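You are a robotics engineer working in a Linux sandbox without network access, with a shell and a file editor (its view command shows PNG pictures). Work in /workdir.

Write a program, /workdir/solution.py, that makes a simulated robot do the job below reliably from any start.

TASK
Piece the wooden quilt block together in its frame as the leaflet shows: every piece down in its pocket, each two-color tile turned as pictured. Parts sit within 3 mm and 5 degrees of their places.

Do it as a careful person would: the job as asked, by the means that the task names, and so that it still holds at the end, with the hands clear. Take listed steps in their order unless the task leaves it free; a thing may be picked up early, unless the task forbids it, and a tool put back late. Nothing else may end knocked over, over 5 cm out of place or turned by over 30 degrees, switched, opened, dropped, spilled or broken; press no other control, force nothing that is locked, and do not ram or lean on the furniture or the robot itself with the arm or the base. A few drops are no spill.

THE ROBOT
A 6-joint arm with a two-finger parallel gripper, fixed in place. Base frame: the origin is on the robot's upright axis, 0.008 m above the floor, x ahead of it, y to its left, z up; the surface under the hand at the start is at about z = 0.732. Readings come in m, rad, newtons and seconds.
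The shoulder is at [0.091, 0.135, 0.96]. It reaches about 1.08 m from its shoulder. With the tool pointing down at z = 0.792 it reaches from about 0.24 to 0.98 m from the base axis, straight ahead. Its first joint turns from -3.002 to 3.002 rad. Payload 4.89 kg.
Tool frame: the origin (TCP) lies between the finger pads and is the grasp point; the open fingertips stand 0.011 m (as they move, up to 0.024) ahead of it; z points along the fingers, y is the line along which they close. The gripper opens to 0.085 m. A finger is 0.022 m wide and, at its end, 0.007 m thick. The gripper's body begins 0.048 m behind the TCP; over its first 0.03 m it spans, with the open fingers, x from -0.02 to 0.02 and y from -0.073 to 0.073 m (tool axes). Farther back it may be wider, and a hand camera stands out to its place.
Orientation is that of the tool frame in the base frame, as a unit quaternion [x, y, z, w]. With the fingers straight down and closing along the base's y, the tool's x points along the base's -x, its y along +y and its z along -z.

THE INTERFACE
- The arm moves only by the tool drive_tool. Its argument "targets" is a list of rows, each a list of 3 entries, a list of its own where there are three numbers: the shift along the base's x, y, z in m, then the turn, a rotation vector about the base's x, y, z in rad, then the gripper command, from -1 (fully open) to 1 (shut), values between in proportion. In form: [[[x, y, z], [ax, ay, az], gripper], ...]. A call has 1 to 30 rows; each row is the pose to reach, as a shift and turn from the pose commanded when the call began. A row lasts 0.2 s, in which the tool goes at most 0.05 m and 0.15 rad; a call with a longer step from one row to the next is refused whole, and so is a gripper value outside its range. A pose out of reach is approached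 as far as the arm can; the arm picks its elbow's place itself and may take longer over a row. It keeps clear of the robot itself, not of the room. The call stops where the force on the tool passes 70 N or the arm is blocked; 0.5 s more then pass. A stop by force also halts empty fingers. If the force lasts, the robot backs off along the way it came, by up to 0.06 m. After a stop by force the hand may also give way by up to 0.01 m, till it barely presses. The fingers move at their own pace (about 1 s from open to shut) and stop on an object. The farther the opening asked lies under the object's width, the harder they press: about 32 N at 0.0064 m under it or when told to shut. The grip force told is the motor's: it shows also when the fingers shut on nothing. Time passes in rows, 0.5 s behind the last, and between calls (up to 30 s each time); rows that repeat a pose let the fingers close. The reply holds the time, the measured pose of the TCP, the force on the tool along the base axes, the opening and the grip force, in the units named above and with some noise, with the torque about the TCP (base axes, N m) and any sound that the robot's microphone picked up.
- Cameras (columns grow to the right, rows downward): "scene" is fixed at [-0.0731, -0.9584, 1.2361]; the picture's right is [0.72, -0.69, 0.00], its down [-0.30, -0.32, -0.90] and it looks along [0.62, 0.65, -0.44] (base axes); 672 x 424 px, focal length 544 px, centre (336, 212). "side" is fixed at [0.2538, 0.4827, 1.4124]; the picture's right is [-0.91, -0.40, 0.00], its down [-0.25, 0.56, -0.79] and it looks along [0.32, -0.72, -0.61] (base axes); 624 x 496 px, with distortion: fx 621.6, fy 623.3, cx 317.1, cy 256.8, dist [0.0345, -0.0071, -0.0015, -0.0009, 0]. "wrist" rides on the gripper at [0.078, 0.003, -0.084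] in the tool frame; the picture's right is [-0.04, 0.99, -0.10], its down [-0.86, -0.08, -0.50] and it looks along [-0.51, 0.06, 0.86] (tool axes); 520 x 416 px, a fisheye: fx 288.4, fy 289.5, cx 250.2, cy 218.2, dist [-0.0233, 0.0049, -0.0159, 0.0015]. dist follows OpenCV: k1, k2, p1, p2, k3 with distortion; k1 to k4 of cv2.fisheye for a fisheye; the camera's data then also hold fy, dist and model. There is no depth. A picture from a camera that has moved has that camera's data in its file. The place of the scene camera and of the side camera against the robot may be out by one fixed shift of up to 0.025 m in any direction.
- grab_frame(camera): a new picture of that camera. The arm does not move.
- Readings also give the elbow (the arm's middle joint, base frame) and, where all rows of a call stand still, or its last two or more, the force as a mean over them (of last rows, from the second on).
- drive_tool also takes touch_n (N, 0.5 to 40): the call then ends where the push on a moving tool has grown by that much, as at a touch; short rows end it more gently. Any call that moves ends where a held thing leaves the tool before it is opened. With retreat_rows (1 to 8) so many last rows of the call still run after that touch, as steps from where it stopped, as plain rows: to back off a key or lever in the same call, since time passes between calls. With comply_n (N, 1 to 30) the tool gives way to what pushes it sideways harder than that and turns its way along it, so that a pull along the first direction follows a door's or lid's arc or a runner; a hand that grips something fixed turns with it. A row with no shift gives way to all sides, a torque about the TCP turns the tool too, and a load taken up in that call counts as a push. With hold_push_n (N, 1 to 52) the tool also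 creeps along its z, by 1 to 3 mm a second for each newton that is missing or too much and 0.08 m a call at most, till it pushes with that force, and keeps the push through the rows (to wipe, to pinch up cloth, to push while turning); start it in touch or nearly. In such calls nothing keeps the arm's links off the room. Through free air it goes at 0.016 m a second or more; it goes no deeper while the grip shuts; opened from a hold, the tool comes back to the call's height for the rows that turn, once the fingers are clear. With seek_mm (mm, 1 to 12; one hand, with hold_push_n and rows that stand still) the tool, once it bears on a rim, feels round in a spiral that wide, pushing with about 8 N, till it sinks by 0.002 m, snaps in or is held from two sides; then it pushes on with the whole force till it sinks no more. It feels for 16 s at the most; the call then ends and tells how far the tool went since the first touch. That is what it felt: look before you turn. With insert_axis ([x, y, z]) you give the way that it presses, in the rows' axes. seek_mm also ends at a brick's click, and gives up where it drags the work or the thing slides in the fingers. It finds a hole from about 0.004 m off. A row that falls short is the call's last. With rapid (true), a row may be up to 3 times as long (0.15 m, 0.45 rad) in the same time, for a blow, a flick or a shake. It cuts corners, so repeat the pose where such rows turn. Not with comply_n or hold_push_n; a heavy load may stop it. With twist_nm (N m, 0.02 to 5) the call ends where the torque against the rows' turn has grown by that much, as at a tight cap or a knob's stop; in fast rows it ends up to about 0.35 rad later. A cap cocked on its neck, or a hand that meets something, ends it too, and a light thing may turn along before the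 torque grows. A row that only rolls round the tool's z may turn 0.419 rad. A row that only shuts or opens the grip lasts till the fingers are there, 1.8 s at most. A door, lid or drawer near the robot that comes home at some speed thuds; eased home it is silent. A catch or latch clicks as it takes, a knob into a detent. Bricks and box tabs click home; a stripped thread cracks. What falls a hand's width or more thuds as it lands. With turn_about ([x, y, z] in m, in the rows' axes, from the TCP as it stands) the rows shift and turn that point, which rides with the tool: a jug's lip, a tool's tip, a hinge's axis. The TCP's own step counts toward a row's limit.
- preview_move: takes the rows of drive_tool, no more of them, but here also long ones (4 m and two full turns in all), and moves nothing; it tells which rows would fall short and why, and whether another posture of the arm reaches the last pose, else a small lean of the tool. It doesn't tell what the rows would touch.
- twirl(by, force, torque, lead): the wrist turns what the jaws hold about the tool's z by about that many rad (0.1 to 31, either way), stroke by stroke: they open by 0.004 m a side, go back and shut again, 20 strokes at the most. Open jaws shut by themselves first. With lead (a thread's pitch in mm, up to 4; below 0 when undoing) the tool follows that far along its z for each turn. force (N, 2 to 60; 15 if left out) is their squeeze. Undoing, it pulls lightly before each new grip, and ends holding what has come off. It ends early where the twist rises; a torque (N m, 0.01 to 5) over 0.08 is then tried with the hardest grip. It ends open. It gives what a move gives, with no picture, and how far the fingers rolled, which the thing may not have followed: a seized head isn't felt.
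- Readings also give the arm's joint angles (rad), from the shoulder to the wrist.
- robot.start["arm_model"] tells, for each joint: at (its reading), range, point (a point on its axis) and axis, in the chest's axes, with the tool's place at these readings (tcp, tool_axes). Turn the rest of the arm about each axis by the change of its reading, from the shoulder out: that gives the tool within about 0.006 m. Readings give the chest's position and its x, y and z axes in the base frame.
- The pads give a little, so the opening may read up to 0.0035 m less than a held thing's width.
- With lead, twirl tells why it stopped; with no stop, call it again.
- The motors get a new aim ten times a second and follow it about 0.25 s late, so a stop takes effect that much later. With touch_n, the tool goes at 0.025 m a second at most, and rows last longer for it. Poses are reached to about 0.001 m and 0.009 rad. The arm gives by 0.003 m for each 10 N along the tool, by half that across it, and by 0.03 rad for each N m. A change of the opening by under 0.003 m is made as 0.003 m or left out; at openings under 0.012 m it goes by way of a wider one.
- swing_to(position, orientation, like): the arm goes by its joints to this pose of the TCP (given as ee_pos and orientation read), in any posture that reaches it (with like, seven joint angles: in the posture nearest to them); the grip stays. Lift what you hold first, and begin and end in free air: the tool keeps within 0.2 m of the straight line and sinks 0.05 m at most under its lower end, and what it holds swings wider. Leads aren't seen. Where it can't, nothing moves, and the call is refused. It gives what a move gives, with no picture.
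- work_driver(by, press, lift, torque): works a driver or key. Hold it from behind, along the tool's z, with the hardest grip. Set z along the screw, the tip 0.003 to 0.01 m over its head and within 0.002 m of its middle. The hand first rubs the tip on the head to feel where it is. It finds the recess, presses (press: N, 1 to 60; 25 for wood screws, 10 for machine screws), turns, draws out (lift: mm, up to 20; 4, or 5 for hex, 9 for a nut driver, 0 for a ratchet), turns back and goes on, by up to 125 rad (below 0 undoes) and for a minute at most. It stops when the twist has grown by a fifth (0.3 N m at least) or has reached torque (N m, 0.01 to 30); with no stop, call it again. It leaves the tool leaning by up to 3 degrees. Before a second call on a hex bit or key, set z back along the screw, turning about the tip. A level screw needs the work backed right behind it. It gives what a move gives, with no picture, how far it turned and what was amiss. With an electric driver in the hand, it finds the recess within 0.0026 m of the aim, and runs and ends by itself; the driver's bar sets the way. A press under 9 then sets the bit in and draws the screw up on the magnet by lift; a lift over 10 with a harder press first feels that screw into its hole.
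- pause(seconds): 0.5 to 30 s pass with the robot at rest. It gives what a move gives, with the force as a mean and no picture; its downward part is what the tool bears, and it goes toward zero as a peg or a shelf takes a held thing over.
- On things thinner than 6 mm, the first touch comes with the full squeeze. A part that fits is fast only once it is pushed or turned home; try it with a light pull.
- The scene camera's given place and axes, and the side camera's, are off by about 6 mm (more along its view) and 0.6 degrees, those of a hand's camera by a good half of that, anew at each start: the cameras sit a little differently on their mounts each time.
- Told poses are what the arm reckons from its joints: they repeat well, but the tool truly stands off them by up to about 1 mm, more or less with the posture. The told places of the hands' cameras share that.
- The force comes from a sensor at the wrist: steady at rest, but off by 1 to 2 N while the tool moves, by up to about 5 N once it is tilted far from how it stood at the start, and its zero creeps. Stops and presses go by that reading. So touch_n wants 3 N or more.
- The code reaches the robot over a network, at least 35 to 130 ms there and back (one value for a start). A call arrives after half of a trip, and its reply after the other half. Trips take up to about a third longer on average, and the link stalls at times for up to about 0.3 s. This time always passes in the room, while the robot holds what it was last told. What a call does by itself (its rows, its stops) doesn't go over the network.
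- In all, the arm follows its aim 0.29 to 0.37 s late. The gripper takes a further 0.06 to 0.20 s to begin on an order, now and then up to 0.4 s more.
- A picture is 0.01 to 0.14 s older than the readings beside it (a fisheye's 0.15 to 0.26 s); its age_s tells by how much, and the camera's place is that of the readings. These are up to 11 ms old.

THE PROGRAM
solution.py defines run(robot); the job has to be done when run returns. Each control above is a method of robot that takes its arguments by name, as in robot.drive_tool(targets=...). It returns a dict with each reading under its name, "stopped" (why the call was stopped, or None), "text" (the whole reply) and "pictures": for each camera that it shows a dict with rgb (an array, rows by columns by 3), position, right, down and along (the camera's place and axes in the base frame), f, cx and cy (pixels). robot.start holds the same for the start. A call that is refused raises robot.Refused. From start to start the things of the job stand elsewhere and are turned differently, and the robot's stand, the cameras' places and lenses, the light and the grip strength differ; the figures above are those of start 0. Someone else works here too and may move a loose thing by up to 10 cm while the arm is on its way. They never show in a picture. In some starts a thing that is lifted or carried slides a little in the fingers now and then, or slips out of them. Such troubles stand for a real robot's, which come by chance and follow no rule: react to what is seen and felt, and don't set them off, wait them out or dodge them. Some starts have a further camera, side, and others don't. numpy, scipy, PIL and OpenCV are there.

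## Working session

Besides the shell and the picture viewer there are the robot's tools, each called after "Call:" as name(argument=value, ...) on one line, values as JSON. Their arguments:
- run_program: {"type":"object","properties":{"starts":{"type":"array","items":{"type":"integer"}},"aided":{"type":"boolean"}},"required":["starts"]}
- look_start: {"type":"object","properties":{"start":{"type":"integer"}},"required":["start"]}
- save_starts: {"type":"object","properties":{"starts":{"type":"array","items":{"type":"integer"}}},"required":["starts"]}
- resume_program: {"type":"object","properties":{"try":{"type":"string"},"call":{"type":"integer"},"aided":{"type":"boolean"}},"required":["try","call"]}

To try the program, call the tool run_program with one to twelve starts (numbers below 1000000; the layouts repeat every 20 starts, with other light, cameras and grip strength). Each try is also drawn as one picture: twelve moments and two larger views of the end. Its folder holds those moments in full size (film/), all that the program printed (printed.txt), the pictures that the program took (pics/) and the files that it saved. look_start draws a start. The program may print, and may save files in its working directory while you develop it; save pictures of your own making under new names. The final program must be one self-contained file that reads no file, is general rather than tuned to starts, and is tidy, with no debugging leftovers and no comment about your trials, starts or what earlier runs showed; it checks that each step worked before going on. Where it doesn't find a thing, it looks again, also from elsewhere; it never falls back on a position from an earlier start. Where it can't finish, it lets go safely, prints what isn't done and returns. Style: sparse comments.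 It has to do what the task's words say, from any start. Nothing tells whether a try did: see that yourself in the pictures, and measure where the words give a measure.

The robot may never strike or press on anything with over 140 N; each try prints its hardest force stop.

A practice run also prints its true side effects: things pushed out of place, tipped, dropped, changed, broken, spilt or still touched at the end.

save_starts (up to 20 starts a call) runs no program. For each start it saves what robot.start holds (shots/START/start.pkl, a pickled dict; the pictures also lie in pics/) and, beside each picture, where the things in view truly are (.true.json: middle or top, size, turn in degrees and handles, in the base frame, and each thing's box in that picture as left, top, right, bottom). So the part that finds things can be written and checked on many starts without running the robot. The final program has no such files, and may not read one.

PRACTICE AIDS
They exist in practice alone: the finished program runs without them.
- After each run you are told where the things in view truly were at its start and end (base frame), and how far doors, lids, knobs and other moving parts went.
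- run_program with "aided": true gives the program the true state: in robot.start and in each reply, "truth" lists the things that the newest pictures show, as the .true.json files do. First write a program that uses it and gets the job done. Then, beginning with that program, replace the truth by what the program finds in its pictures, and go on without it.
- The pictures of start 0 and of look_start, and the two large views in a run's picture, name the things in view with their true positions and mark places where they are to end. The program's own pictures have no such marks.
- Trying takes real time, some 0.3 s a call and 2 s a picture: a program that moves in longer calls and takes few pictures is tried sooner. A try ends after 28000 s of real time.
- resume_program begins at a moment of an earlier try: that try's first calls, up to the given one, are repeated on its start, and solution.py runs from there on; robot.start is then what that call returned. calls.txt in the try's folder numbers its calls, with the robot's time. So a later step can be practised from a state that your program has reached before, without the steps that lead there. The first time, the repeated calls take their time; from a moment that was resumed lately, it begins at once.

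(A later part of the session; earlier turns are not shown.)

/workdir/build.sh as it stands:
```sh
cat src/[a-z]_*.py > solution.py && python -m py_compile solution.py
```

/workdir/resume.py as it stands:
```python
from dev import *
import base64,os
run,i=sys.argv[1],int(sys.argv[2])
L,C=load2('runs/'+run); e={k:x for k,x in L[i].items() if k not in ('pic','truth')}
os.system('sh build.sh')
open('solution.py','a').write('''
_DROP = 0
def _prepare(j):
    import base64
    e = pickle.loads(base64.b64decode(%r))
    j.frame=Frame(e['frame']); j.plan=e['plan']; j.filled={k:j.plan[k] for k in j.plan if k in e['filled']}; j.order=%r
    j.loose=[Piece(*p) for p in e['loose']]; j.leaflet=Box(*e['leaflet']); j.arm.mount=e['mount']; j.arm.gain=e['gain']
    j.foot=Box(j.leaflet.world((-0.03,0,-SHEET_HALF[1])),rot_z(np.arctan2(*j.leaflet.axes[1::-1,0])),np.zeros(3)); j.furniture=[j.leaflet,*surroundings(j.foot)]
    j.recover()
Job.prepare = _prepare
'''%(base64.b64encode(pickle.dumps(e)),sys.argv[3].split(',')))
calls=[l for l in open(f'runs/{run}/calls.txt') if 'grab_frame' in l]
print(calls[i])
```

```bash
cd /workdir && cat src/f_job.py
```

```text
TRAVEL = 0.075
CARRY = 0.06
BERTH = 0.02
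GRIP_DEPTH = 0.0102
SYMMETRY = {"yellow": (0, 1, 2, 3), "orange": (0, 1, 2, 3), "blue": (0, 2), "red": (0,), "green": (0,)}
NAMES = {"yellow": "yellow tile", "red": "red tile", "green": "green tile", "blue": "strip", "orange": "corner block"}


def note(*a):
    pass


class Grasp:
    """A way to take a piece: the tool's pose, the opening to come down with, and the piece in the tool's axes."""

    def __init__(self, piece, turns, offset, pitch, spare):
        self.axes = piece.axes @ rot_z(turns * np.pi / 2) @ DOWN
        self.width = 2 * piece.half[1 - turns % 2]
        self.opening = self.width + 2 * spare
        tips = piece.world(UP * (piece.half[2] - GRIP_DEPTH * piece.scale + 0.0013 * bool(pitch))) + offset * self.axes[:, 0]
        self.axes = self.axes @ rot([0, pitch, 0])
        self.position = tips - tip_reach(self.width) * self.axes[:, 2]
        self.held = in_hand(piece, self.position, self.axes)
        self.risk = abs(offset) / piece.half[0] * (1 if piece.kind == "blue" else 3) + 2.5 * abs(pitch)
        self.cost = 0.0

    def back(self, distance):
        return self.position - distance * self.axes[:, 2], self.axes

    def unlike(self, other):
        return np.linalg.norm(self.position - other.position) + 0.04 * np.linalg.norm(self.axes - other.axes)


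def tightness(room):
    return 1.5 * ramp(room, 0.004, 0.001) + 1000 * max(0.001 - room, 0)


def in_hand(piece, position, axes):
    return piece.posed((piece.centre - position) @ axes, axes.T @ piece.axes)


def in_room(held, position, axes):
    return held.posed(position + axes @ held.centre, axes @ held.axes)


def between_pads(held):
    """The piece as the closing fingers leave it: centred, with two faces flat on the pads."""
    k = np.argmax(np.abs(held.axes[1]))
    turn = np.cross(held.axes[:, k] * np.sign(held.axes[1, k]), [0, 1, 0])
    return held.posed(held.centre * [1, 0, 1], rot(turn) @ held.axes)


def swing_of(held):
    return np.arctan2(-held.axes[0, 2], -held.axes[2, 2])


def pose_for(held, centre, axes):
    """The tool's pose that brings the held piece to this one."""
    tool = axes @ held.axes.T
    return centre - tool @ held.centre, tool


class Job:
    def __init__(self, robot):
        self.robot = robot
        self.arm = Arm(robot)
        self.frame = self.leaflet = self.foot = self.held = self.gripped = None
        self.plan, self.filled, self.order = {}, {}, []
        self.loose, self.furniture, self.failures = [], [], []

    # Getting to know the scene

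    def locate_frame(self):
        height = max(self.arm.position[2], BENCH_Z + 0.27)
        fixed = [name for name in self.robot.start["pictures"] if name != "wrist"]
        guesses = sorted((find_frame(View(self.robot.start["pictures"][name])) for name in fixed), key=lambda g: -g[0])
        spots = [frame.centre[:2] - (0.1, 0) for score, frame in guesses if score > 0.7]
        for x, y in spots + [(0.42, y) for y in (0.0, -0.3, 0.25)]:
            self.arm.move((np.array([np.clip(x, 0.36, 0.56), np.clip(y, -0.4, 0.3), height]), DOWN))
            view = self.arm.look()
            score, frame = find_frame(view)
            frame, share = fit_frame(view, find_frame(view, frame)[1], (0.02, 0.02, 1e-4, 0.1, 0.1), (5, 3, 2))
            note('frame', score, share, frame.pose)
            if score > 1.2 and share > 0.6:
                self.frame = frame
                return view
        raise Trouble("the frame is not to be seen")

    def look_from(self, offset, yaw=0.0, lean=(0.0, 0.0, 0.0)):
        self.travel(*self.clear_pose(self.frame.beside(offset), self.frame.axes @ pointing(yaw, lean)))
        return self.arm.look()

    def calibrate_camera(self, overview):
        views = [overview, self.look_from((-0.04, 0, 0.13))]
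        self.frame = calibrate(views, self.frame)[0]
        views += [self.look_from((-0.01, 0, 0.09), 1.4), self.look_from((0, -0.04, 0.09), 0, (0.42, 0, 0)),
                  self.look_from((0, 0, 0.055)), self.look_from((0, 0.04, 0.09), 0, (-0.42, 0, 0)),
                  self.look_from((-0.01, 0, 0.09), -1.4)]
        self.frame, mount, shares = calibrate(views, self.frame)
        note('calibrated', self.frame.pose, mount, np.array(shares))
        if np.median(shares) < 0.6:
            raise Trouble("the hand camera's views of the frame do not agree")
        self.arm.mount = mount
        return views

    def read_leaflet(self, views):
        """Reads the pattern until two pictures agree, then the sheet's place and the order of the steps."""
        readings = []
        for offset in ((-0.01, -0.02, 0.2), (0.0, -0.16, 0.2), (-0.01, 0.06, 0.22), (0.02, -0.12, 0.15),
                       (-0.01, -0.1, 0.22), (0.0, 0.12, 0.18)):
            view = self.look_from(offset, 0, (0, -0.7, 0))
            views.append(view)
            if not readings:
                gain = white_gain(view)
                self.arm.gain = self.arm.gain * gain
                for earlier in views:
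                    earlier.rgb = earlier.rgb * gain
            pixels = find_plan(view, self.frame)
            tiles = pixels and read_tiles(view, pixels)
            readings.append(tiles)
            note('leaflet', tiles and ''.join(a[0] + str(b) for a, b in tiles.values()))
            if tiles and readings.count(tiles) > 1:
                sheet, agreement = locate_leaflet([views[2]] + views[6:], view, pixels, self.frame)
                order = read_order(views[7:], sheet) if agreement > 0.6 else None
                note('sheet', (sheet.centre - self.frame.centre) @ self.frame.axes, agreement, order)
                if order:
                    break
        else:
            raise Trouble("the leaflet cannot be read")
        self.order = order
        self.leaflet = Box(sheet.world((0.03, *SHEET_MIDDLE)), sheet.axes, (0.03, *SHEET_HALF))
        self.foot = Box(self.leaflet.world((-0.03, 0, -SHEET_HALF[1])), rot_z(np.arctan2(*sheet.axes[1::-1, 0])), np.zeros(3))
        self.furniture = [self.leaflet, *surroundings(self.foot)]
        for (i, j), (_, half) in POCKETS.items():
            plain = "yellow" if i == j == 0 else "orange" if i * j else "blue"
            self.plan[i, j] = tiles.get((i, j), (plain, int(half[1] > half[0])))

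    def seat(self, key):
        return self.frame.seat(key, *self.plan[key])

    def seats(self):
        return [self.seat(key) for key in self.filled]

    def missing(self, kind):
        return [key for key in self.plan if self.plan[key][0] == kind and key not in self.filled]

    def unaccounted(self, kind):
        return len(self.missing(kind)) - sum(p.kind == kind and p.quality > 0.72 for p in self.loose)

    def observe(self, view, thorough=True):
        """Brings the list of loose pieces up to date with this view."""
        shown, kept, seats = [], [], self.seats()
        for piece in self.loose:
            others = [p for p in self.loose + seats if p is not piece and p.distance(piece.centre) < 0.12] + [self.leaflet]
            steep = unit(view.eye - piece.centre)[2] > 0.68
            if not steep or view.sees(piece.world(piece.face_points() * piece.half * [1.4, 1.4, 1]), others).mean() < 0.9:
                kept.append(piece)
                continue
            again = fit_piece([view], piece, (0.004, 0.004, 0.003, 0.03, 0.03, 0.1), (5, 3, 2),
                              others + [self.frame.box()])
            if again.quality > 0.65:
                (shown if again.quality > 0.88 else kept).append(again)
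        kinds = [k for k in HUES if len(self.missing(k)) > sum(p.kind == k and p.quality > 0.8 for p in shown + kept)]
        for piece in find_pieces(view, self.frame, kinds, shown + seats, self.furniture, thorough):
            sight = piece.centre + np.linspace(-0.025, 0.025, 11)[:, None] * unit(piece.centre - view.eye)
            twin = next((p for p in kept if p.kind == piece.kind and p.distance(sight).min() < 0.002), None)
            if twin is None or piece.quality > twin.quality + 0.05:
                kept = [p for p in kept if p is not twin]
                shown.append(piece)
        self.loose = [p for kind in HUES for p in sorted((p for p in shown + kept if p.kind == kind),
                                                        key=lambda p: -p.quality)[:len(self.missing(kind))]]

    def survey(self, kinds, thorough=True):
        """Looks over the bench, from more and more places, until all pieces of these kinds are found."""
        spots = [(-0.05, -0.24, 0.18), (-0.05, 0.0, 0.2), (-0.05, 0.22, 0.18), (-0.07, 0.36, 0.18), (0.04, 0.32, 0.17),
                 (-0.13, 0.2, 0.17), (-0.13, -0.1, 0.17), (-0.09, -0.34, 0.18), (0.03, -0.33, 0.17), (0.02, -0.17, 0.14),
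                 (0.0, 0.0, 0.13), (0.02, 0.17, 0.14)]
        for count, offset in enumerate(spots):
            try:
                self.observe(self.look_from(offset, -self.frame.yaw), thorough or count > 3)
            except Trouble as e:
                note('survey', e)
                continue
            note('survey', offset, [int(self.unaccounted(k)) for k in kinds])
            if all(self.unaccounted(kind) <= 0 for kind in kinds):
                break
        note('loose', ' '.join('%s%.2f' % (p.kind[0], p.quality) for p in self.loose))

    def track_frame(self, view, others=()):
        frame, share = fit_frame(view, self.frame, (0.001, 0.001, 1e-5, 0.006, 1e-6), (5, 3, 2), self.filled,
                                 [*others, *self.loose])
        note('  frame', 1000 * (frame.pose - self.frame.pose)[[0, 1, 3]], share)
        if share < 0.6:
            raise Trouble("the frame is not where it was")
        self.frame = frame

    def frame_guesses(self, view):
        """Where the frame may be: where it was, where its lattice shows, or under a piece like one that is in it."""
        def moved(centre, yaw):
            return Frame([*centre[:2], old.top, old.yaw + wrap(yaw - old.yaw, np.pi / 2), old.scale])

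        old = self.frame
        yield old
        rough = find_frame(view)[1]
        rough = find_frame(view, moved(rough.centre, rough.yaw))[1]
        yield moved(rough.centre, rough.yaw)
        for key in list(self.filled)[:1]:
            tops = Frame(old.pose + [0, 0, THICK - POCKET_DEPTH, 0, 0])
            for piece in find_pieces(view, tops, [self.plan[key][0]], screens=self.furniture):
                frame = moved(piece.centre, np.arctan2(piece.axes[1, 0], piece.axes[0, 0]))
                yield moved(frame.world(-np.append(POCKETS[key][0], 0)), frame.yaw)

    def refind_frame(self):
        for offset in ((-0.04, 0, 0.12), (-0.06, 0, 0.2), (-0.09, 0.1, 0.22), (-0.09, -0.1, 0.22)):
            view = self.look_from(offset)
            for guess in self.frame_guesses(view):
                frame, share = fit_frame(view, guess, (0.01, 0.01, 1e-5, 0.05, 1e-6), (6, 4, 3, 2), self.filled, self.loose)
                note('refind', share, frame.pose)
                if share > 0.65:
                    self.frame = frame
                    return
        raise Trouble("the frame is not to be seen")

    # Planning

    def room(self, points, poses):
        """How far these points of the hand stay from the leaflet and the furniture in these poses."""
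        points = np.concatenate([position + points @ axes.T for position, axes in poses])
        return min((box.distance(points).min() for box in self.furniture), default=1.0)

    def clear_pose(self, position, axes):
        """The nearest pose at this height in which the open hand has room to spare."""
        points = np.concatenate(self.arm.hand_points(MAX_GAP))
        for shift in sorted(level_grid((-0.15, -0.1), (0.001, 0.101), 0, 0.01).reshape(-1, 3), key=np.linalg.norm):
            if self.room(points, [(position + shift, axes)]) > BERTH:
                return position + shift, axes
        raise Trouble("there is no room for the hand")

    def route(self, start, end, points):
        """Waypoints from start to end that keep these points of the hand off the leaflet and the furniture."""
        def drawn_in(position, axes):
            return self.foot.world(np.clip(self.foot.local(position), (-1, gap - 0.48, -1), (-gap, 0.48 - gap, 1))), axes

        wanted, route = min(BERTH, self.room(points, [start, end]) - 0.001), [end]
        for gap in (0.08, 0.11, 0.15):
            if self.room(points, path([start] + route, 0.01)) >= wanted:
                break
            route = [drawn_in(*start), drawn_in(*end), end]
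        return route

    def travel(self, position, axes):
        """Takes the hand to this pose, by feel where the way ends close to the furniture."""
        points = np.concatenate([*self.arm.hand_points(self.arm.gap)] + ([self.held.skin()] if self.held else []))
        poses = path([self.arm.aim] + self.route(self.arm.aim, (position, axes), points))
        free = len(poses)
        while free and self.room(points, [poses[free - 1]]) < BERTH - 0.003:
            free -= 1
        if free:
            self.arm.move(*poses[:free])
        if poses[free:] and self.arm.feel(*poses[free:], force=10):
            raise Trouble("the hand touched something on its way")

    def carry(self, position, axes):
        """Takes the held piece away from the bench's edge and to above this pose, no higher than it has to go."""
        start, ahead = self.arm.aim, self.frame.axes[:, 0]
        inward = start[0] + ahead * np.clip((self.frame.centre - start[0]) @ ahead - 0.07, 0, 0.07), start[1]
        waypoints = [start, inward] if np.linalg.norm(position - start[0]) > 0.1 else [start]
        boxes = self.seats() + self.loose
        clearance = 0.008 + 0.08 * self.held.half.max()
        hand = np.concatenate([*self.arm.hand_points(self.arm.gap), self.held.skin()])
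        height, poses = start[0][2], []
        for p, a in [start] + path(waypoints + self.route(waypoints[-1], (position, axes), hand), 0.02):
            points = in_room(self.held, p, a).skin(0.012)
            below = [box.summit() for box in boxes if box.distance(points * [1, 1, 0] + box.centre * UP).min() < 0.04]
            height = max(height, p[2] + max(below + [self.frame.top]) + clearance - points[:, 2].min())
            poses.append((np.append(p[:2], height), a))
        self.arm.move(*path([start, poses[0]], 0.012), *poses)

    def rise(self):
        position, axes = self.arm.aim
        height = self.frame.top + (CARRY if self.held else TRAVEL) - position[2]
        if height > 0.002:
            back = position - axes[:, 2] * min(height, 0.02)
            self.arm.move((back, axes), (np.append(back[:2], position[2] + height), axes), stride=0.02)

    def placement(self, held, keys):
        """The best way to put the held piece into one of these pockets: (cost, key, quarter turns, lean)."""
        if abs(swing_of(held)) > 0.2:
            return None
        _, body = self.arm.hand_points(2 * np.abs(held.axes[1]) @ held.half + 0.006)
        options = []
        for key, extra in itertools.product(keys, SYMMETRY[held.kind]):
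< truncated lines 293-438 >
...   self.loose.append(piece)
            planned = self.failures.pop()
            grasp = min(self.grasps(piece), key=lambda g: g.cost + min(10 * g.unlike(planned), 0.7), default=None)
            if grasp is None:
                raise Trouble(f"the {name} is out of reach")
            if grasp.unlike(planned) < 0.025:
                break
            self.rise()
        else:
            raise Trouble(f"the {name} offers no clear grasp")
        self.failures.append(grasp)
        arm.grip = float(1 - 2 * grasp.opening / MAX_GAP)
        if arm.feel(grasp.back(0.022), grasp.back(0.022), grasp.back(0), force=5, stride=0.0035):
            if arm.distance_to(grasp.back(0)) > 0.0058:
                raise Trouble(f"the fingers met something beside the {name}")
            arm.move((arm.position - (0.0015 if grasp.width > 0.03 else 0.0005) * arm.axes[:, 2], grasp.axes))
        arm.set_gap(0)
        note('  gap', 1000 * arm.gap, 1000 * grasp.width, 'off', 1000 * (arm.position - grasp.position), arm.force)
        if not -0.005 < arm.gap - grasp.width < 0.002:
            arm.set_gap(max(grasp.opening, arm.gap + 0.004))
            raise Trouble(f"the fingers did not close on the {name}")
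        self.failures.pop()
        self.loose.remove(piece)
        self.held = self.gripped = between_pads(in_hand(piece, *arm.pose))

    def holding(self):
        return self.held is not None and self.arm.gap > 2 * self.held.half.min() - 0.006

    def track_held(self, view, doubt):
        """Measures how the piece sits between the pads: as gripped or lower, unless the picture clearly says otherwise."""
        held, pose = self.gripped, self.arm.pose
        ahead, across, downward = np.eye(3)[np.abs(held.axes).argmax(1)]
        sliding = np.concatenate([np.where(downward, 0.004, 0.0002), np.full(3, 1e-5)])
        free = np.concatenate([np.where(across, 0.0003, 0.004), np.where(across, 0.08, 1e-5)])
        # A block's top lies in the hand's shadow, so its colour is read on the side toward the camera.
        face = np.sign(held.axes[0]) * ahead if held.kind == "orange" else UP
        guesses = [in_room(held.posed(held.centre + sunk * UP, held.axes), *pose) for sunk in (0, 0.004, 0.008)]
        best = max((fit_piece([view], guess, sliding, (6, 4, 3), face=face) for guess in guesses),
                   key=lambda p: p.quality + 5 * p.centre[2])
        q0 = best.quality
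        wanted = max(best.quality + (0.12 if doubt else 0.3), 0.7)
        for swing, x, z in itertools.product((0, -0.15, 0.15, -0.35, 0.35), (0, -0.006, 0.006), (0, 0.005)):
            if wanted > 0.92:
                break
            pads, turn = (tip_reach(self.arm.gap) - 0.005) * UP, rot([0, swing, 0])
            guess = held.posed(pads + turn @ (held.centre + (x, 0, z) - pads), turn @ held.axes)
            fit = fit_piece([view], in_room(guess, *pose), free, (9, 6, 4, 3, 2), face=face)
            if fit.quality > wanted:
                best, wanted = fit, fit.quality + 0.03
        self.held = in_hand(best, *pose)
        note('  held', 1000 * (self.held.centre - held.centre), np.degrees(swing_of(self.held) - swing_of(held)), q0, best.quality)
        if best.quality < 0.35:
            self.held = held
            raise Trouble(f"the {NAMES[held.kind]} cannot be made out in the fingers")
        return best

    def measure(self, doubt=False):
        """Frame and held piece from one picture, so that the camera's own errors cancel between them."""
        view = self.arm.look()
        piece = self.track_held(view, doubt)
        self.track_frame(view, [Box(piece.centre, piece.axes, piece.half + 0.001)])

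    def place(self, key, turns, lean):
        """Dips a corner of the piece into the pocket, slides it to the pocket's corner, levels it and lowers it."""
        arm, scale = self.arm, self.frame.scale
        (middle, half), depth = scale * np.array(POCKETS[key]), scale * POCKET_DEPTH
        slopes = np.minimum(0.0028 / half, 0.21)
        last = np.arange(2) == np.argmax(half)
        corner = np.array([1 if key[0] < 0 else -1, 1 if key[1] > 0 else -1])

        def pose_at(height, shift=0.0, tilt=0):
            pitch, roll = corner * np.maximum(tilt * slopes, (lean, 0))
            tilts = [rot([0, pitch, 0]), rot([-roll, 0, 0])]
            axes = self.frame.axes @ np.matmul(*(tilts if last[0] else tilts[::-1]))
            rim = self.frame.beside([*(middle + corner * (half + shift)), 0])
            centre = rim + axes @ [*(-corner * half), scale * THICK / 2 + height]
            return pose_for(self.held, centre, axes @ rot_z(turns * np.pi / 2))

        note('place', key, turns, np.degrees(lean), np.degrees(yaw_and_lean(pose_at(0)[1])[0]))
        self.carry(*pose_at(0.02))
        self.measure()
        for margin, dip in ((0.0015, -0.003), (0.0021, -0.004), (0.0026, -0.005), (0.003, -0.005)):
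            away, against = -margin - PLAY, margin - PLAY
            hover = arm.aim[0][2] - pose_at(0)[0][2]
            if arm.feel(pose_at(hover), pose_at(0.005, away, 1), pose_at(0.005, away, 1), force=6):
                raise Trouble("something is in the way above the pocket")
            self.measure(doubt=margin > 0.002)
            sunk = max(self.held.centre[2] - self.gripped.centre[2], 0)
            s1 = arm.feel(pose_at(0.002, away, 1), pose_at(dip - sunk, away, 1), force=4, stride=0.0015)
            dip = arm.aim[0][2] - pose_at(0, away, 1)[0][2] + 0.0004
            s2 = arm.feel(pose_at(dip, away, 1), pose_at(dip, against, 1), pose_at(dip, against, 1),
                     pose_at(dip, against, last), pose_at(dip, against), force=10, stride=0.0015)
            f2 = arm.force
            s3 = arm.feel(pose_at(dip - 0.001), pose_at(-depth - sunk - 0.0025), force=5, stride=0.0015)
            short = arm.position[2] - pose_at(-depth)[0][2]
            note('  insert', 1000 * margin, s1, s2, s3, 'dip', 1000 * dip, 'end', 1000 * (arm.position - pose_at(-depth)[0]), f2, arm.force)
            if short < 0.003 or self.seated(arm.look(), key):
                return self.release()
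            arm.move((arm.aim[0] + 0.005 * UP, arm.aim[1]), pose_at(0.008), stride=0.004)
        raise Trouble(f"the {NAMES[self.held.kind]} does not go into its pocket")

    def release(self):
        piece = in_room(self.held, *self.arm.pose)
        self.arm.set_gap(2 * np.abs(self.held.axes[1]) @ self.held.half + 0.006)
        self.held = None
        self.rise()
        return piece

    def seated(self, view, key):
        """Whether the view shows the right piece down in this pocket and turned right; None if it cannot tell."""
        wanted = self.seat(key)
        others = [self.seat(k) for k in self.filled if k != key] + [self.frame.box()]
        others += [p for p in self.loose if p.centre[2] > wanted.centre[2] + 0.01]
        share = colour_share(view, wanted, others)
        if share is None or view.sees(wanted.corners()[1::2], others).mean() < 0.7:
            return None
        piece = fit_piece([view], wanted, (0.0004, 0.0004, 0.004, 0.1, 0.1, 0.03), (7, 4, 3, 2), others)
        rise = (piece.corners() - wanted.corners())[:, 2]
        aside = np.abs(wanted.local(piece.centre)[:2]).max()
        note('  seated', key, 1000 * (piece.centre - wanted.centre), 1000 * rise.max(), share, piece.quality)
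        if piece.quality < 0.6:
            return None if share > 0.85 else False
        return bool(abs(rise.mean()) < 0.0028 and rise.max() < 0.0055 and aside < 0.002)

    def press(self, key):
        """Presses lightly on the piece in a pocket with shut fingers. Tells whether it is all the way down."""
        arm, seat = self.arm, self.seat(key)
        top = seat.world(seat.half * UP)
        tips, body = arm.hand_points(0)
        yaws = sorted((0, np.pi / 2, -np.pi / 2), key=lambda yaw: abs(yaw - yaw_and_lean(arm.axes)[0]))
        for lean, yaw in itertools.product(np.radians((0, 4, 8, 12, 16)), yaws):
            axes = self.frame.axes @ pointing(yaw, (0, -lean, 0))
            position = np.append((top - tip_reach(0) * axes[:, 2])[:2], top[2] - (tips @ axes[2]).min())
            if self.room(body, [(position, axes)]) > 0.004:
                break
        above, near, beyond = ((position - back * axes[:, 2], axes) for back in (0.04, 0.011, -0.005))
        arm.grip = 1.0
        self.travel(*above)
        touched = arm.feel(near, near, *path([near, beyond], 0.0015), force=4)
        proud = arm.position[2] - position[2]
        note('  press', key, touched, 1000 * proud, np.degrees(lean), np.degrees(yaw))
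        self.rise()
        return touched and proud < 0.0025

    def set_aside(self):
        """Puts the held piece down on a free spot beside the frame, as level as the hand can."""
        frame, held = self.frame, self.held
        axes = frame.axes @ DOWN @ rot([0, -np.clip(swing_of(held), -0.6, 0.6), 0])
        outline = in_room(held, np.zeros(3), axes).skin()
        points = np.concatenate([outline, np.concatenate(self.arm.hand_points(self.arm.gap + 0.01)) @ axes.T])
        spots = [frame.beside((x, side * y, frame.foot - frame.top - outline[:, 2].min()))
                 for x in (-0.07, -0.035, 0, 0.035) for side in (-1, 1) for y in np.arange(0.17, 0.3, 0.02)]

        def merit(spot):
            room = min(0.025, *(box.distance(spot + points).min() for box in self.loose + [frame.box()] + self.furniture))
            return room - 0.02 * np.linalg.norm(spot - self.arm.position) + within_reach(spot, axes)
        spot = max(spots, key=merit)
        note('set aside', spot, merit(spot))
        self.carry(spot, axes)
        if not self.arm.feel((spot + UP * 0.008, axes), force=4):
            self.arm.feel((spot - UP * 0.012, axes), force=4, stride=0.0015)
        self.loose.append(self.release().upright())

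    def step(self, kind):
        if self.held is None:
            self.pick(self.choose(kind))
        placement = self.placement(self.held, self.open_pockets(kind)) if self.held.kind == kind else None
        if placement is None:
            return self.set_aside()
        key = placement[1]
        self.place(*placement[1:])
        view = self.arm.look()
        self.track_frame(view, [self.seat(key)])
        if self.seated(view, key) is False or not self.press(key):
            raise Trouble(f"the {NAMES[kind]} may not sit right")
        self.filled[key] = self.plan[key]

    def inspect(self):
        """Checks every pocket from above, and by touch where that is news, for the right piece lying all the way down."""
        verdicts, views = {key: [] for key in self.plan}, []
        self.arm.grip = -1.0
        for offset in ((-0.04, 0, 0.12), (0.03, -0.05, 0.12), (0.03, 0.05, 0.12)):
            views.append(self.look_from(offset))
            self.track_frame(views[-1])
            for key in self.plan:
                verdicts[key].append(self.seated(views[-1], key))
        for key, votes in verdicts.items():
            if votes.count(True) + (key in self.filled) <= votes.count(False):
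                self.filled.pop(key, None)
            elif key not in self.filled and self.press(key):
                self.filled[key] = self.plan[key]
        self.arm.grip = -1.0
        note('inspect', len(self.filled), ' '.join(''.join('?' if v is None else 'ny'[v] for v in vs) for vs in verdicts.values()))
        self.loose = [p for p in self.loose if all(seat.distance(p.centre) > 0 for seat in self.seats())]
        return views

    def recover(self):
        """Gets clear after a step went wrong, and finds out how things lie now."""
        arm = self.arm
        arm.follow([arm.aim] * 4)
        if not self.holding():
            self.held = None
        self.rise()
        if self.held is not None:
            try:
                return self.track_frame(arm.look(), [in_room(self.held, *arm.pose)])
            except Trouble:
                return self.refind_frame()
        arm.grip = -1.0
        self.travel(*self.clear_pose(arm.position * [1, 1, 0] + (-0.02, 0, self.frame.top + 0.14), DOWN))
        here = arm.look()
        self.refind_frame()
        self.observe(here)
        for view in self.inspect():
            if any(self.unaccounted(kind) > 0 for kind in self.order):
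                self.observe(view)
        if any(self.unaccounted(kind) > 0 for kind in self.order):
            self.survey(self.order)

    def prepare(self):
        for attempts_left in (2, 1, 0):
            try:
                self.read_leaflet(self.calibrate_camera(self.locate_frame()))
                return self.survey(self.order, thorough=False)
            except Trouble as trouble:
                if not attempts_left:
                    raise
                print(f"Looking again: {trouble}")

    def assemble(self):
        self.prepare()
        setbacks, upset = 0, False
        for _ in range(6 * len(POCKETS)):
            try:
                if upset:
                    self.recover()
                    if self.held is not None and setbacks % 2 == 0:
                        self.set_aside()
                    upset = False
                kind = next((kind for kind in self.order if self.missing(kind)), None)
                if kind is not None:
                    self.step(kind)
                    setbacks = 0
                    continue
                self.inspect()
                if not any(self.missing(kind) for kind in self.order):
                    return
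            except Lost as lost:
                note('LOST', lost)
                self.order.remove(lost.args[0])
            except Trouble as trouble:
                print(f"Trying again: {trouble}")
                note('TROUBLE', trouble)
                setbacks, upset = setbacks + 1, True
                if setbacks > 12:
                    raise
        raise Trouble("too many attempts")

    def withdraw(self):
        """Puts down what is still in the hand and takes the hand clear of the work."""
        arm = self.arm
        if self.holding():
            try:
                self.set_aside()
            except Trouble:
                arm.feel((arm.position * [1, 1, 0] + UP * self.frame.top, arm.aim[1]), force=4, stride=0.003)
                self.release()
        if self.frame is not None:
            self.held = None
            self.rise()
            self.travel(self.frame.beside((-0.06, 0, 0.2)), DOWN)

    def report(self):
        left = [f"{len(self.missing(kind))} x {name}" for kind, name in NAMES.items() if self.missing(kind)]
        if not self.plan:
            print("Not done: no piece has been placed.")
        else:
            print(f"Not done: still to be placed are {', '.join(left)}." if left else "The quilt block is complete.")


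def run(robot):
    job = Job(robot)
    for stage in (job.assemble, job.withdraw):
        try:
            stage()
        except Trouble as trouble:
            print(f"Stopped: {trouble}")
    job.report()
```

```bash
cd /workdir && sed -n 286,442p src/f_job.py
```

```text
    def placement(self, held, keys):
        """The best way to put the held piece into one of these pockets: (cost, key, quarter turns, lean)."""
        if abs(swing_of(held)) > 0.2:
            return None
        _, body = self.arm.hand_points(2 * np.abs(held.axes[1]) @ held.half + 0.006)
        options = []
        for key, extra in itertools.product(keys, SYMMETRY[held.kind]):
            turns, seat = self.plan[key][1] + extra, self.seat(key)
            for lean in np.radians((0, 2, 4, 6, 8, 10, 12) if key[0] > 0 else (0,)):
                pose = pose_for(held, seat.centre, self.frame.axes @ rot([0, -lean, 0]) @ rot_z(turns * np.pi / 2))
                if not within_reach(*pose):
                    break
                if self.room(body, [pose]) > 0.003:
                    options.append((4 * lean + 0.1 * abs(yaw_and_lean(pose[1])[0]) - 0.02 * key[0], key, turns, lean))
                    break
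        return min(options, default=None)

    def open_pockets(self, kind, piece=None):
        return [key for key in self.missing(kind) if not self.lying_on(key, piece)]

    def lying_on(self, key, but=None):
        return [p for p in self.loose if p is not but and p.centre[2] > self.frame.top - 0.005
                and self.seat(key).distance(p.skin()).min() < 0.011]

    def rate_grasp(self, piece, near, *way):
        """The grasp with the opening that leaves most room around the fingers, with its risk and cost."""
        options = []
        for spare in (0.007, 0.005, 0.0035, 0.0025, 0.0017):
            grasp = Grasp(piece, *way, spare)
            tips, body = (grasp.position + part @ grasp.axes.T for part in self.arm.hand_points(grasp.opening))
            approach = np.concatenate([tips - back * grasp.axes[:, 2] for back in (0.007, 0.028)] + [body])
            room = min(spare, *(box.distance(approach).min() for box in near))
            shallow = ramp(min(box.distance(tips).min() for box in near), 0.0015, 0)
            options.append((tightness(room) + 0.8 * shallow, -room, grasp, tips, body))
            if room >= spare and not shallow:
                break
        risk, _, grasp, tips, body = min(options, key=lambda option: option[:2])
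        ground = min(tips[:, 2].min() - piece.corners()[:, 2].min() + 0.002, body[:, 2].min() - self.frame.foot)
        berth = self.room(np.concatenate(self.arm.hand_points(grasp.opening)), [grasp.back(0), grasp.back(0.06)])
        grasp.risk += max(risk, tightness(ground)) + 0.5 * ramp(berth, 0.025, 0.008) + 500 * max(0.008 - berth, 0)
        placement = self.placement(grasp.held, self.open_pockets(piece.kind, piece))
        yaw, lean = yaw_and_lean(grasp.axes)
        grasp.cost = (grasp.risk + 1.5 * sum(grasp.unlike(failure) < 0.012 for failure in self.failures) + 0.1 * yaw ** 2
                      + 3 * lean @ lean + (placement[0] if placement else 2.0))
        return grasp

    def grasps(self, piece):
        """Ways to take the piece, the cheapest first. Awkward ones are looked at only if no plain one will do."""
        near = [box for box in self.loose + self.seats() if box is not piece and box.distance(piece.centre) < 0.13]
        strip = piece.kind == "blue"
        offsets = piece.half[0] * np.array([0, -0.15, 0.15, -0.3, 0.3, -0.5, 0.5] if strip else [0, -0.45, 0.45])
        pitches = (0.17, -0.17, 0.35, -0.35, 0.6, -0.6, 0.95, -0.95, 1.4, -1.4)[:4 if strip else 10]
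        options = []
        for batch in ([(0, 0)], [(offset, 0) for offset in offsets[1:]], [(0, pitch) for pitch in pitches]):
            for turns, way in itertools.product((0, 2) if strip else range(4), batch):
                if within_reach(*Grasp(piece, turns, *way, 0).back(0)):
                    options.append(self.rate_grasp(piece, near + [self.frame.box()], turns, *way))
            if any(grasp.cost < 0.8 for grasp in options):
                break
        return sorted(options, key=lambda grasp: grasp.cost)

    def choose(self, kind):
        """The next piece to take: whatever lies in the way, else the one with the fewest easy grasps."""
        def rank(piece):
            options = self.grasps(piece)
            if not options:
                return np.inf
            return 3 * (piece.quality <= 0.72) + max(options[0].cost, 0.6) + 0.1 * sum(g.risk < 0.3 for g in options)

        if self.unaccounted(kind) >= len(self.missing(kind)):
            self.survey([kind])
        strays = [p for key in self.missing(kind) for p in self.lying_on(key)]
        strays += [p for p in self.loose if p.kind == kind and p.quality > 0.72 and p.summit() > self.frame.top + 0.012]
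        if strays:
            return max(strays, key=lambda p: p.summit())
        piece = min((p for p in self.loose if p.kind == kind), key=rank, default=None)
        if piece is None:
            raise Lost(kind)
        return piece

    # Handling

    def best_grasp(self, piece):
        options = self.grasps(piece)
        if not options:
            self.loose.remove(piece)
            raise Trouble(f"the {NAMES[piece.kind]} is out of reach")
        return options[0]

    def look_at(self, piece):
        """Looks at a piece from aside of its grasp. Returns the view and the piece as it lies now."""
        self.failures.append(self.best_grasp(piece))
        axes = pointing(yaw_and_lean(self.failures[-1].axes)[0])
        above = np.append(piece.centre[:2], max(self.frame.top, piece.summit()) + TRAVEL + 0.01) - 0.015 * axes[:, 0]
        middle = self.frame.beside((-0.05, 0, 0))
        spot = min((above + aside * axes[:, 1] for aside in (-0.06, 0.06)), key=lambda p: np.linalg.norm(p - middle)
                   + (not within_reach(p, axes)) + 5 * np.linalg.norm(self.clear_pose(p, axes)[0] - p))
        self.arm.grip = -1.0
        self.travel(*self.clear_pose(spot, axes))
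        view = self.arm.look()
        piece.quality = 0.3
        self.observe(view)
        self.loose = [p for p in self.loose if p is not piece]
        again = min((p for p in self.loose if p.kind == piece.kind and piece.distance(p.centre) < 0.012),
                    key=lambda p: np.linalg.norm(p.centre - piece.centre), default=None)
        note('pick', piece.kind, piece.centre, again and 1000 * (again.centre - piece.centre), again and again.quality)
        if again is None:
            raise Trouble(f"the {NAMES[piece.kind]} is not where it was")
        self.failures.pop()
        return view, again

    def nudge(self, piece):
        """Pushes a piece a little way with shut fingers, if there is room for it so as to set it upright."""
        arm, options = self.arm, []
        points = np.concatenate(arm.hand_points(0))
        near = [box for box in self.loose + self.seats() if box is not piece] + [self.frame.box()] + self.furniture
        for turns, depth in itertools.product(range(4), (0.005, 0.01)):
            way = unit(piece.axes @ rot_z(turns * np.pi / 2)[:, 0] * [1, 1, 0])
            axes = pointing(wrap(np.arctan2(way[1], way[0]) + np.pi / 2, np.pi))
            touch = np.append(piece.centre[:2], piece.summit() - depth + tip_reach(0))
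            touch -= way * (np.abs(way @ piece.axes) @ piece.half + 0.007)
            start, end = touch - 0.008 * way, touch + 0.018 * way
            room = min(box.distance(p + points @ axes.T).min() for box in near for p in (start, touch, end))
            if room > 0.001 and within_reach(start, axes):
                options.append((way @ piece.axes[:, 2] - 0.1 * way[0] - depth, start, end, axes))
        if options:
            _, start, end, axes = min(options, key=lambda option: option[0])
            note('nudge', start, end)
            arm.grip = 1.0
            self.travel(start + 0.04 * UP, axes)
            arm.feel((start, axes), (start, axes), (end, axes), force=6, stride=0.002)

    def pick(self, piece):
        arm, name = self.arm, NAMES[piece.kind]
        aside, piece = self.look_at(piece)
        others = [p for p in self.loose + self.seats() if p is not piece and p.distance(piece.centre) < 0.12]
        grasp = self.best_grasp(piece)
        if sum(piece.distance(failure.position) < 0.025 for failure in self.failures) % 3 == 2:
            self.failures.append(grasp)
            self.nudge(piece)
            raise Trouble(f"the {name} lies awkwardly")
        for _ in range(3):
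            self.failures.append(grasp)
            arm.grip = float(1 - 2 * grasp.opening / MAX_GAP)
            self.travel(*grasp.back(0.06))
            if arm.feel(grasp.back(0.035), grasp.back(0.035), force=6):
                raise Trouble(f"the hand met something above the {name}")
            self.loose.remove(piece)
            piece = gauge_piece([aside, arm.look()], piece, self.frame, others + [self.frame.box()])
            note('  exact z', 1000 * (piece.centre[2] + piece.half[2] - self.frame.top), 'tilt', np.degrees(piece.tilt()), piece.quality, 'yaw', np.degrees(yaw_and_lean(grasp.axes)[0]), 'swing', swing_of(grasp.held), 'risk', grasp.risk, 'cost', grasp.cost)
            if piece.quality < 0.5:
                raise Trouble(f"the {name} looks different from close by")
            self.loose.append(piece)
            planned = self.failures.pop()
            grasp = min(self.grasps(piece), key=lambda g: g.cost + min(10 * g.unlike(planned), 0.7), default=None)
            if grasp is None:
                raise Trouble(f"the {name} is out of reach")
```

Call:
resume_program(try="010_start23", call=39, aided=true)

```text
start 23: the program ran to its end; ended at 327 s after 134 calls; force stops 0; side effects: none; picture: runs/011_start23/film.png
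truly, at the start (base frame, m): quilt frame middle [0.647, -0.146, 0.749], turned -98.0 degrees; yellow middle tile middle [0.481, 0.135, 0.747], turned -172.0 degrees; green and cream tile middle [0.633, 0.222, 0.749], turned 149.0 degrees; red and cream tile middle [0.498, 0.21, 0.749], turned -39.0 degrees; blue border strip middle [0.572, -0.395, 0.749], turned 82.0 degrees; orange corner block middle [0.539, -0.349, 0.749], turned -96.0 degrees; green and cream tile middle [0.59, 0.054, 0.749], turned -146.0 degrees; red and cream tile middle [0.625, 0.156, 0.749], turned -41.0 degrees; blue border strip middle [0.61, -0.412, 0.749], turned 80.0 degrees; orange corner block middle [0.486, -0.188, 0.749], turned -138.0 degrees; green and cream tile middle [0.861, 0.135, 0.741], turned 65.0 degrees; red and cream tile middle [0.781, 0.27, 0.746], turned -29.0 degrees; blue border strip middle [0.681, -0.408, 0.749], turned 83.0 degrees; orange corner block middle [0.496, -0.444, 0.749], turned -109.0 degrees; green and cream tile middle [0.568, 0.24, 0.749], turned 177.0 degrees; red and cream tile middle [0.511, 0.056, 0.749], turned 103.0 degrees
truly, at the end (base frame, m): quilt frame middle [0.646, -0.146, 0.749], turned -98.0 degrees; yellow middle tile middle [0.646, -0.146, 0.761], turned 82.0 degrees; green and cream tile middle [0.59, -0.139, 0.761], turned 82.0 degrees; red and cream tile middle [0.498, 0.21, 0.749], turned -39.0 degrees; blue border strip middle [0.572, -0.395, 0.749], turned 82.0 degrees; orange corner block middle [0.539, -0.349, 0.749], turned -96.0 degrees; green and cream tile middle [0.639, -0.203, 0.761], turned 173.0 degrees; red and cream tile middle [0.625, 0.156, 0.749], turned -41.0 degrees; blue border strip middle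 [0.61, -0.412, 0.749], turned 80.0 degrees; orange corner block middle [0.486, -0.188, 0.749], turned -138.0 degrees; green and cream tile middle [0.654, -0.09, 0.761], turned -7.0 degrees; red and cream tile middle [0.781, 0.27, 0.746], turned -28.0 degrees; blue border strip middle [0.681, -0.408, 0.749], turned 83.0 degrees; orange corner block middle [0.496, -0.444, 0.749], turned -109.0 degrees; green and cream tile middle [0.703, -0.154, 0.761], turned -97.0 degrees; red and cream tile middle [0.511, 0.055, 0.749], turned 103.0 degrees
Not done: still to be placed are 4 x red tile, 4 x strip, 4 x corner block.
```

```bash
cd /workdir && cat n.sh; head -40 runs/011_start23/notes.txt | cut -c1-200; python resume.py 010_start25 109 orange
```

```text
grep -v "seated\|  frame \|stop: stopped in row .*changed" runs/$1/notes.txt | cut -c1-${2:-150}
  79 c5 v1 refind 0.97 [ 0.647 -0.146  0.759 -0.127  0.989]
  81 c7 v2   frame [-0.129  0.182 -0.95 ] 0.97
  81 c7 v2   seated (-1, -1) [-0.22  0.06 -8.81] -7.37 0.00 0.00
  81 c7 v2   seated (-1, 0) [-0.17 -0.12 -8.82] -7.72 0.00 0.00
  81 c7 v2   seated (-1, 1) [-0.2  -0.07 -9.12] -8.56 0.00 0.00
  81 c7 v2   seated (0, -1) [ 0.01  0.08 -2.38] -0.64 0.00 0.00
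  81 c7 v2   seated (0, 0) [ 0.12 -0.04  5.29] 6.56 0.00 0.00
  81 c7 v2   seated (0, 1) [ 0.08 -0.06  4.75] 5.54 0.00 0.00
  81 c7 v2   seated (1, 0) [-0.006 -0.197  0.327] 1.90 0.00 0.00
  81 c7 v2   seated (1, 1) [ 0.039 -0.057  1.035] 1.20 0.00 0.00
  81 c7 v2   seated (-2, -2) [ 0.06  0.19 -8.44] -7.34 0.00 0.00
  81 c7 v2   seated (-2, 2) [ 0.01 -0.17 -9.09] -8.09 0.03 0.00
  81 c7 v2   seated (-2, 0) [ 0.06  0.04 -8.89] -8.09 0.00 0.00
  81 c7 v2   seated (2, 0) [ 0.1  -0.02 -2.56] -1.54 0.00 0.00
  81 c7 v2   seated (0, 2) [-0.   -0.12 -5.85] 1.50 0.00 0.00
  83 c9 v3   frame [-0.17  -0.358 -0.367] 0.97
  83 c9 v3   seated (-1, -1) [ 0.    0.04 -4.58] -4.09 0.00 0.00
  83 c9 v3   seated (-1, 0) [-0.15 -0.34 -8.31] -6.66 0.00 0.00
  83 c9 v3   seated (-1, 1) [-0.028  0.036 -1.216] -0.58 0.00 0.00
  83 c9 v3   seated (0, -1) [-0.32 -0.01 -7.88] -6.18 0.00 0.00
  83 c9 v3   seated (0, 0) [-0.19 -0.07 -8.53] -7.34 0.00 0.00
  83 c9 v3   seated (0, 1) [-0.2   0.19  5.33] 7.82 0.00 0.00
  83 c9 v3   seated (1, -1) [-0.11 -0.05 -6.09] -6.04 0.00 0.00
  83 c9 v3   seated (1, 0) [ 0.12 -0.1   6.07] 7.56 0.00 0.00
  83 c9 v3   seated (1, 1) [ 0.14 -0.03  6.78] 7.27 0.00 0.00
  83 c9 v3   seated (-2, -2) [ 0.19  0.1  -6.69] -5.54 0.00 0.00
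  83 c9 v3   seated (-2, 2) [ 0.083  0.011 -0.26 ] 0.34 0.00 0.00
  83 c9 v3   seated (2, -2) [0.08 0.02 5.89] 5.92 0.17 0.14
  83 c9 v3   seated (2, 2) [-0.014  0.019 -0.058] 0.27 0.00 0.00
  83 c9 v3   seated (-2, 0) [ 0.18 -0.05 -6.31] -1.74 0.00 0.00
  83 c9 v3   seated (2, 0) [0.075 0.194 0.301] 1.73 0.00 0.00
  83 c9 v3   seated (0, -2) [-0.14  0.18 -6.18] -1.19 0.00 0.00
  83 c9 v3   seated (0, 2) [ 0.221  0.001 -0.032] 0.20 0.00 0.00
  85 c11 v4   frame [ 0.565  0.042 -0.13 ] 0.99
  85 c11 v4   seated (-1, -1) [ 0.01  0.26 -8.98] -7.31 0.00 0.00
  85 c11 v4   seated (-1, 0) [-0.05  0.36 -7.21] -5.92 0.00 0.00
  85 c11 v4   seated (-1, 1) [-0.07 -0.17 -5.39] -4.34 0.00 0.00
  85 c11 v4   seated (0, -1) [-0.    0.16 -9.26] -8.42 0.00 0.00
  85 c11 v4   seated (0, 0) [-0.15  0.09 -8.45] -8.05 0.00 0.00
  85 c11 v4   seated (0, 1) [-0.34 -0.02 -7.97] -6.61 0.00 0.00
386 720.4 s grab_frame
```

```bash
cd /workdir && sh n.sh 011_start23 | head -40
```

```text
  79 c5 v1 refind 0.97 [ 0.647 -0.146  0.759 -0.127  0.989]
  85 c11 v4 inspect 0 nnn nnn nnn nnn nnn nnn ?nn nnn nnn nnn nnn ?nn ?nn nnn nnn ?nn nnn
  89 c13 v5 pick yellow [ 0.585 -0.001  0.76 ] [-1.63 -0.08  0.98] 0.95
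  94 c16 v6   gauge -12.39 89.60 0.95 0.14
  94 c16 v6   exact z 11.84 tilt 89.60 0.95 yaw 81.26 swing 0.95 risk 2.38 cost 5.71
  99 c18 v6   gap 43.60 43.53 off [-0.208  0.081  0.188] [-0.1 -0.8  0.9]
  99 c18 v6 set aside [0.679 0.101 0.775] 1.02
 115 c25 v7 pick yellow [0.692 0.1   0.755] [-4.04  0.51 -6.18] 1.00
 119 c28 v8   gauge -0.47 0.61 1.00 1.00
 119 c28 v8   exact z 0.00 tilt 0.00 1.00 yaw -6.78 swing -0.00 risk 0.00 cost 0.01
 124 c30 v8   gap 43.60 43.53 off [-0.434 -0.062  0.188] [0.2 0.2 1. ]
 124 c30 v8 place (0, 0) 1 0.00 -7.35
 129 c32 v9   held [ 0.04 -0.13  4.97] 0.00 1.00 1.00
 131 c34 v10   held [ 0.03 -0.02  4.4 ] 0.00 1.00 1.00
 139 c37 v10   insert 1.50 True False True dip -3.86 end [0.013 0.217 1.318] [3.6 0.3 0.9] [ 0.  -0.1  0.4]
 148 c42 v11   press (0, 0) True 0.11 0.00 0.00
 153 c45 v12 pick green [0.632 0.222 0.749] [ 0.624 -0.67   0.145] 0.86
 157 c48 v13   gauge -0.36 1.12 0.85 0.86
 157 c48 v13   exact z 0.00 tilt 0.00 0.86 yaw 59.38 swing -0.00 risk 0.00 cost 0.14
 163 c50 v13   gap 43.60 43.53 off [-0.206  0.124  0.176] [ 0.1 -0.1  0.5]
 163 c50 v13 place (-1, 0) 3 0.00 -7.31
 170 c53 v14   held [-0.07  -0.018 -0.972] -0.00 1.00 1.00
 172 c55 v15   held [-0.049  0.004 -0.909] -0.00 0.90 0.90
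 179 c58 v15   insert 1.50 False False True dip -2.55 end [ 0.018 -0.073  1.227] [-2.   0.4  0.7] [0.5 0.4 0.2]
 189 c63 v16   press (-1, 0) True 0.20 0.00 0.00
 193 c66 v17 pick green [0.589 0.055 0.749] [ 0.621  0.223 -0.153] 0.91
 197 c69 v18   gauge -0.26 0.17 0.87 0.86
 197 c69 v18   exact z 0.00 tilt 0.00 0.86 yaw 34.08 swing 0.00 risk 0.00 cost 0.05
 203 c71 v18   gap 43.60 43.53 off [0.285 0.58  0.17 ] [0.2 0.  0.1]
 203 c71 v18 place (0, -1) 0 0.00 -7.30
 208 c73 v19   held [-0.064 -0.248 -0.86 ] -0.00 0.94 0.94
 210 c75 v20   held [-0.063 -0.101 -0.725] -0.00 0.95 0.95
 218 c78 v20   insert 1.50 False False True dip -2.55 end [0.139 0.197 1.348] [-0.4  0.  -0.2] [0.2 0.1 0.5]
 227 c83 v21   press (0, -1) True 0.10 0.00 0.00
 232 c86 v22 pick green [0.568 0.239 0.749] [0.5   0.508 0.088] 0.98
 236 c89 v23   gauge -0.58 0.36 0.98 0.98
 236 c89 v23   exact z 0.00 tilt 0.00 0.98 yaw -3.01 swing -0.00 risk 0.10 cost 0.22
 241 c91 v23   gap 43.60 43.53 off [-0.261 -0.224  0.466] [-0.1  0.1  0.6]
 241 c91 v23 place (1, 0) 1 0.00 82.72
 248 c94 v24   held [-0.052 -0.077 -0.731] -0.00 1.00 1.00
```

Call:
resume_program(try="010_start25", call=386, aided=true)

```text
start 25: the program ran to its end; ended at 930 s after 113 calls; force stops 0; side effects: none; picture: runs/012_start25/film.png
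truly, at the start (base frame, m): quilt frame middle [0.613, -0.252, 0.753], turned 88.0 degrees; yellow middle tile middle [0.538, -0.049, 0.753], turned 5.0 degrees; green and cream tile middle [0.613, 0.004, 0.753], turned 178.0 degrees; red and cream tile middle [0.616, 0.137, 0.745], turned 125.0 degrees; blue border strip middle [0.535, -0.535, 0.753], turned 80.0 degrees; orange corner block middle [0.733, -0.416, 0.753], turned 61.0 degrees; green and cream tile middle [0.518, 0.129, 0.749], turned -53.0 degrees; red and cream tile middle [0.601, -0.088, 0.753], turned 81.0 degrees; blue border strip middle [0.579, -0.552, 0.753], turned -97.0 degrees; orange corner block middle [0.618, -0.406, 0.753], turned -169.0 degrees; green and cream tile middle [0.802, -0.014, 0.749], turned -71.0 degrees; red and cream tile middle [0.69, 0.011, 0.753], turned -138.0 degrees; blue border strip middle [0.641, -0.518, 0.753], turned -101.0 degrees; orange corner block middle [0.477, -0.494, 0.753], turned -150.0 degrees; green and cream tile middle [0.695, 0.093, 0.753], turned -94.0 degrees; red and cream tile middle [0.7, -0.09, 0.753], turned 78.0 degrees
truly, at the end (base frame, m): quilt frame middle [0.612, -0.252, 0.753], turned 88.0 degrees; yellow middle tile middle [0.613, -0.252, 0.765], turned -2.0 degrees; green and cream tile middle [0.611, -0.313, 0.765], turned 178.0 degrees; red and cream tile middle [0.553, -0.189, 0.765], turned 88.0 degrees; blue border strip middle [0.609, -0.362, 0.765], turned -2.0 degrees; orange corner block middle [0.5, -0.358, 0.765], turned 88.0 degrees; green and cream tile middle [0.674, -0.254, 0.765], turned -92.0 degrees; red and cream tile middle [0.549, -0.312, 0.765], turned 178.0 degrees; blue border strip middle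 [0.503, -0.249, 0.765], turned -92.0 degrees; orange corner block middle [0.726, -0.146, 0.765], turned -92.0 degrees; green and cream tile middle [0.552, -0.251, 0.765], turned 88.0 degrees; red and cream tile middle [0.671, -0.316, 0.765], turned -92.0 degrees; blue border strip middle [0.722, -0.256, 0.765], turned -92.0 degrees; orange corner block middle [0.505, -0.139, 0.766], turned -1.0 degrees; green and cream tile middle [0.614, -0.192, 0.765], turned -2.0 degrees; red and cream tile middle [0.676, -0.193, 0.765], turned -2.0 degrees
The quilt block is complete.
```

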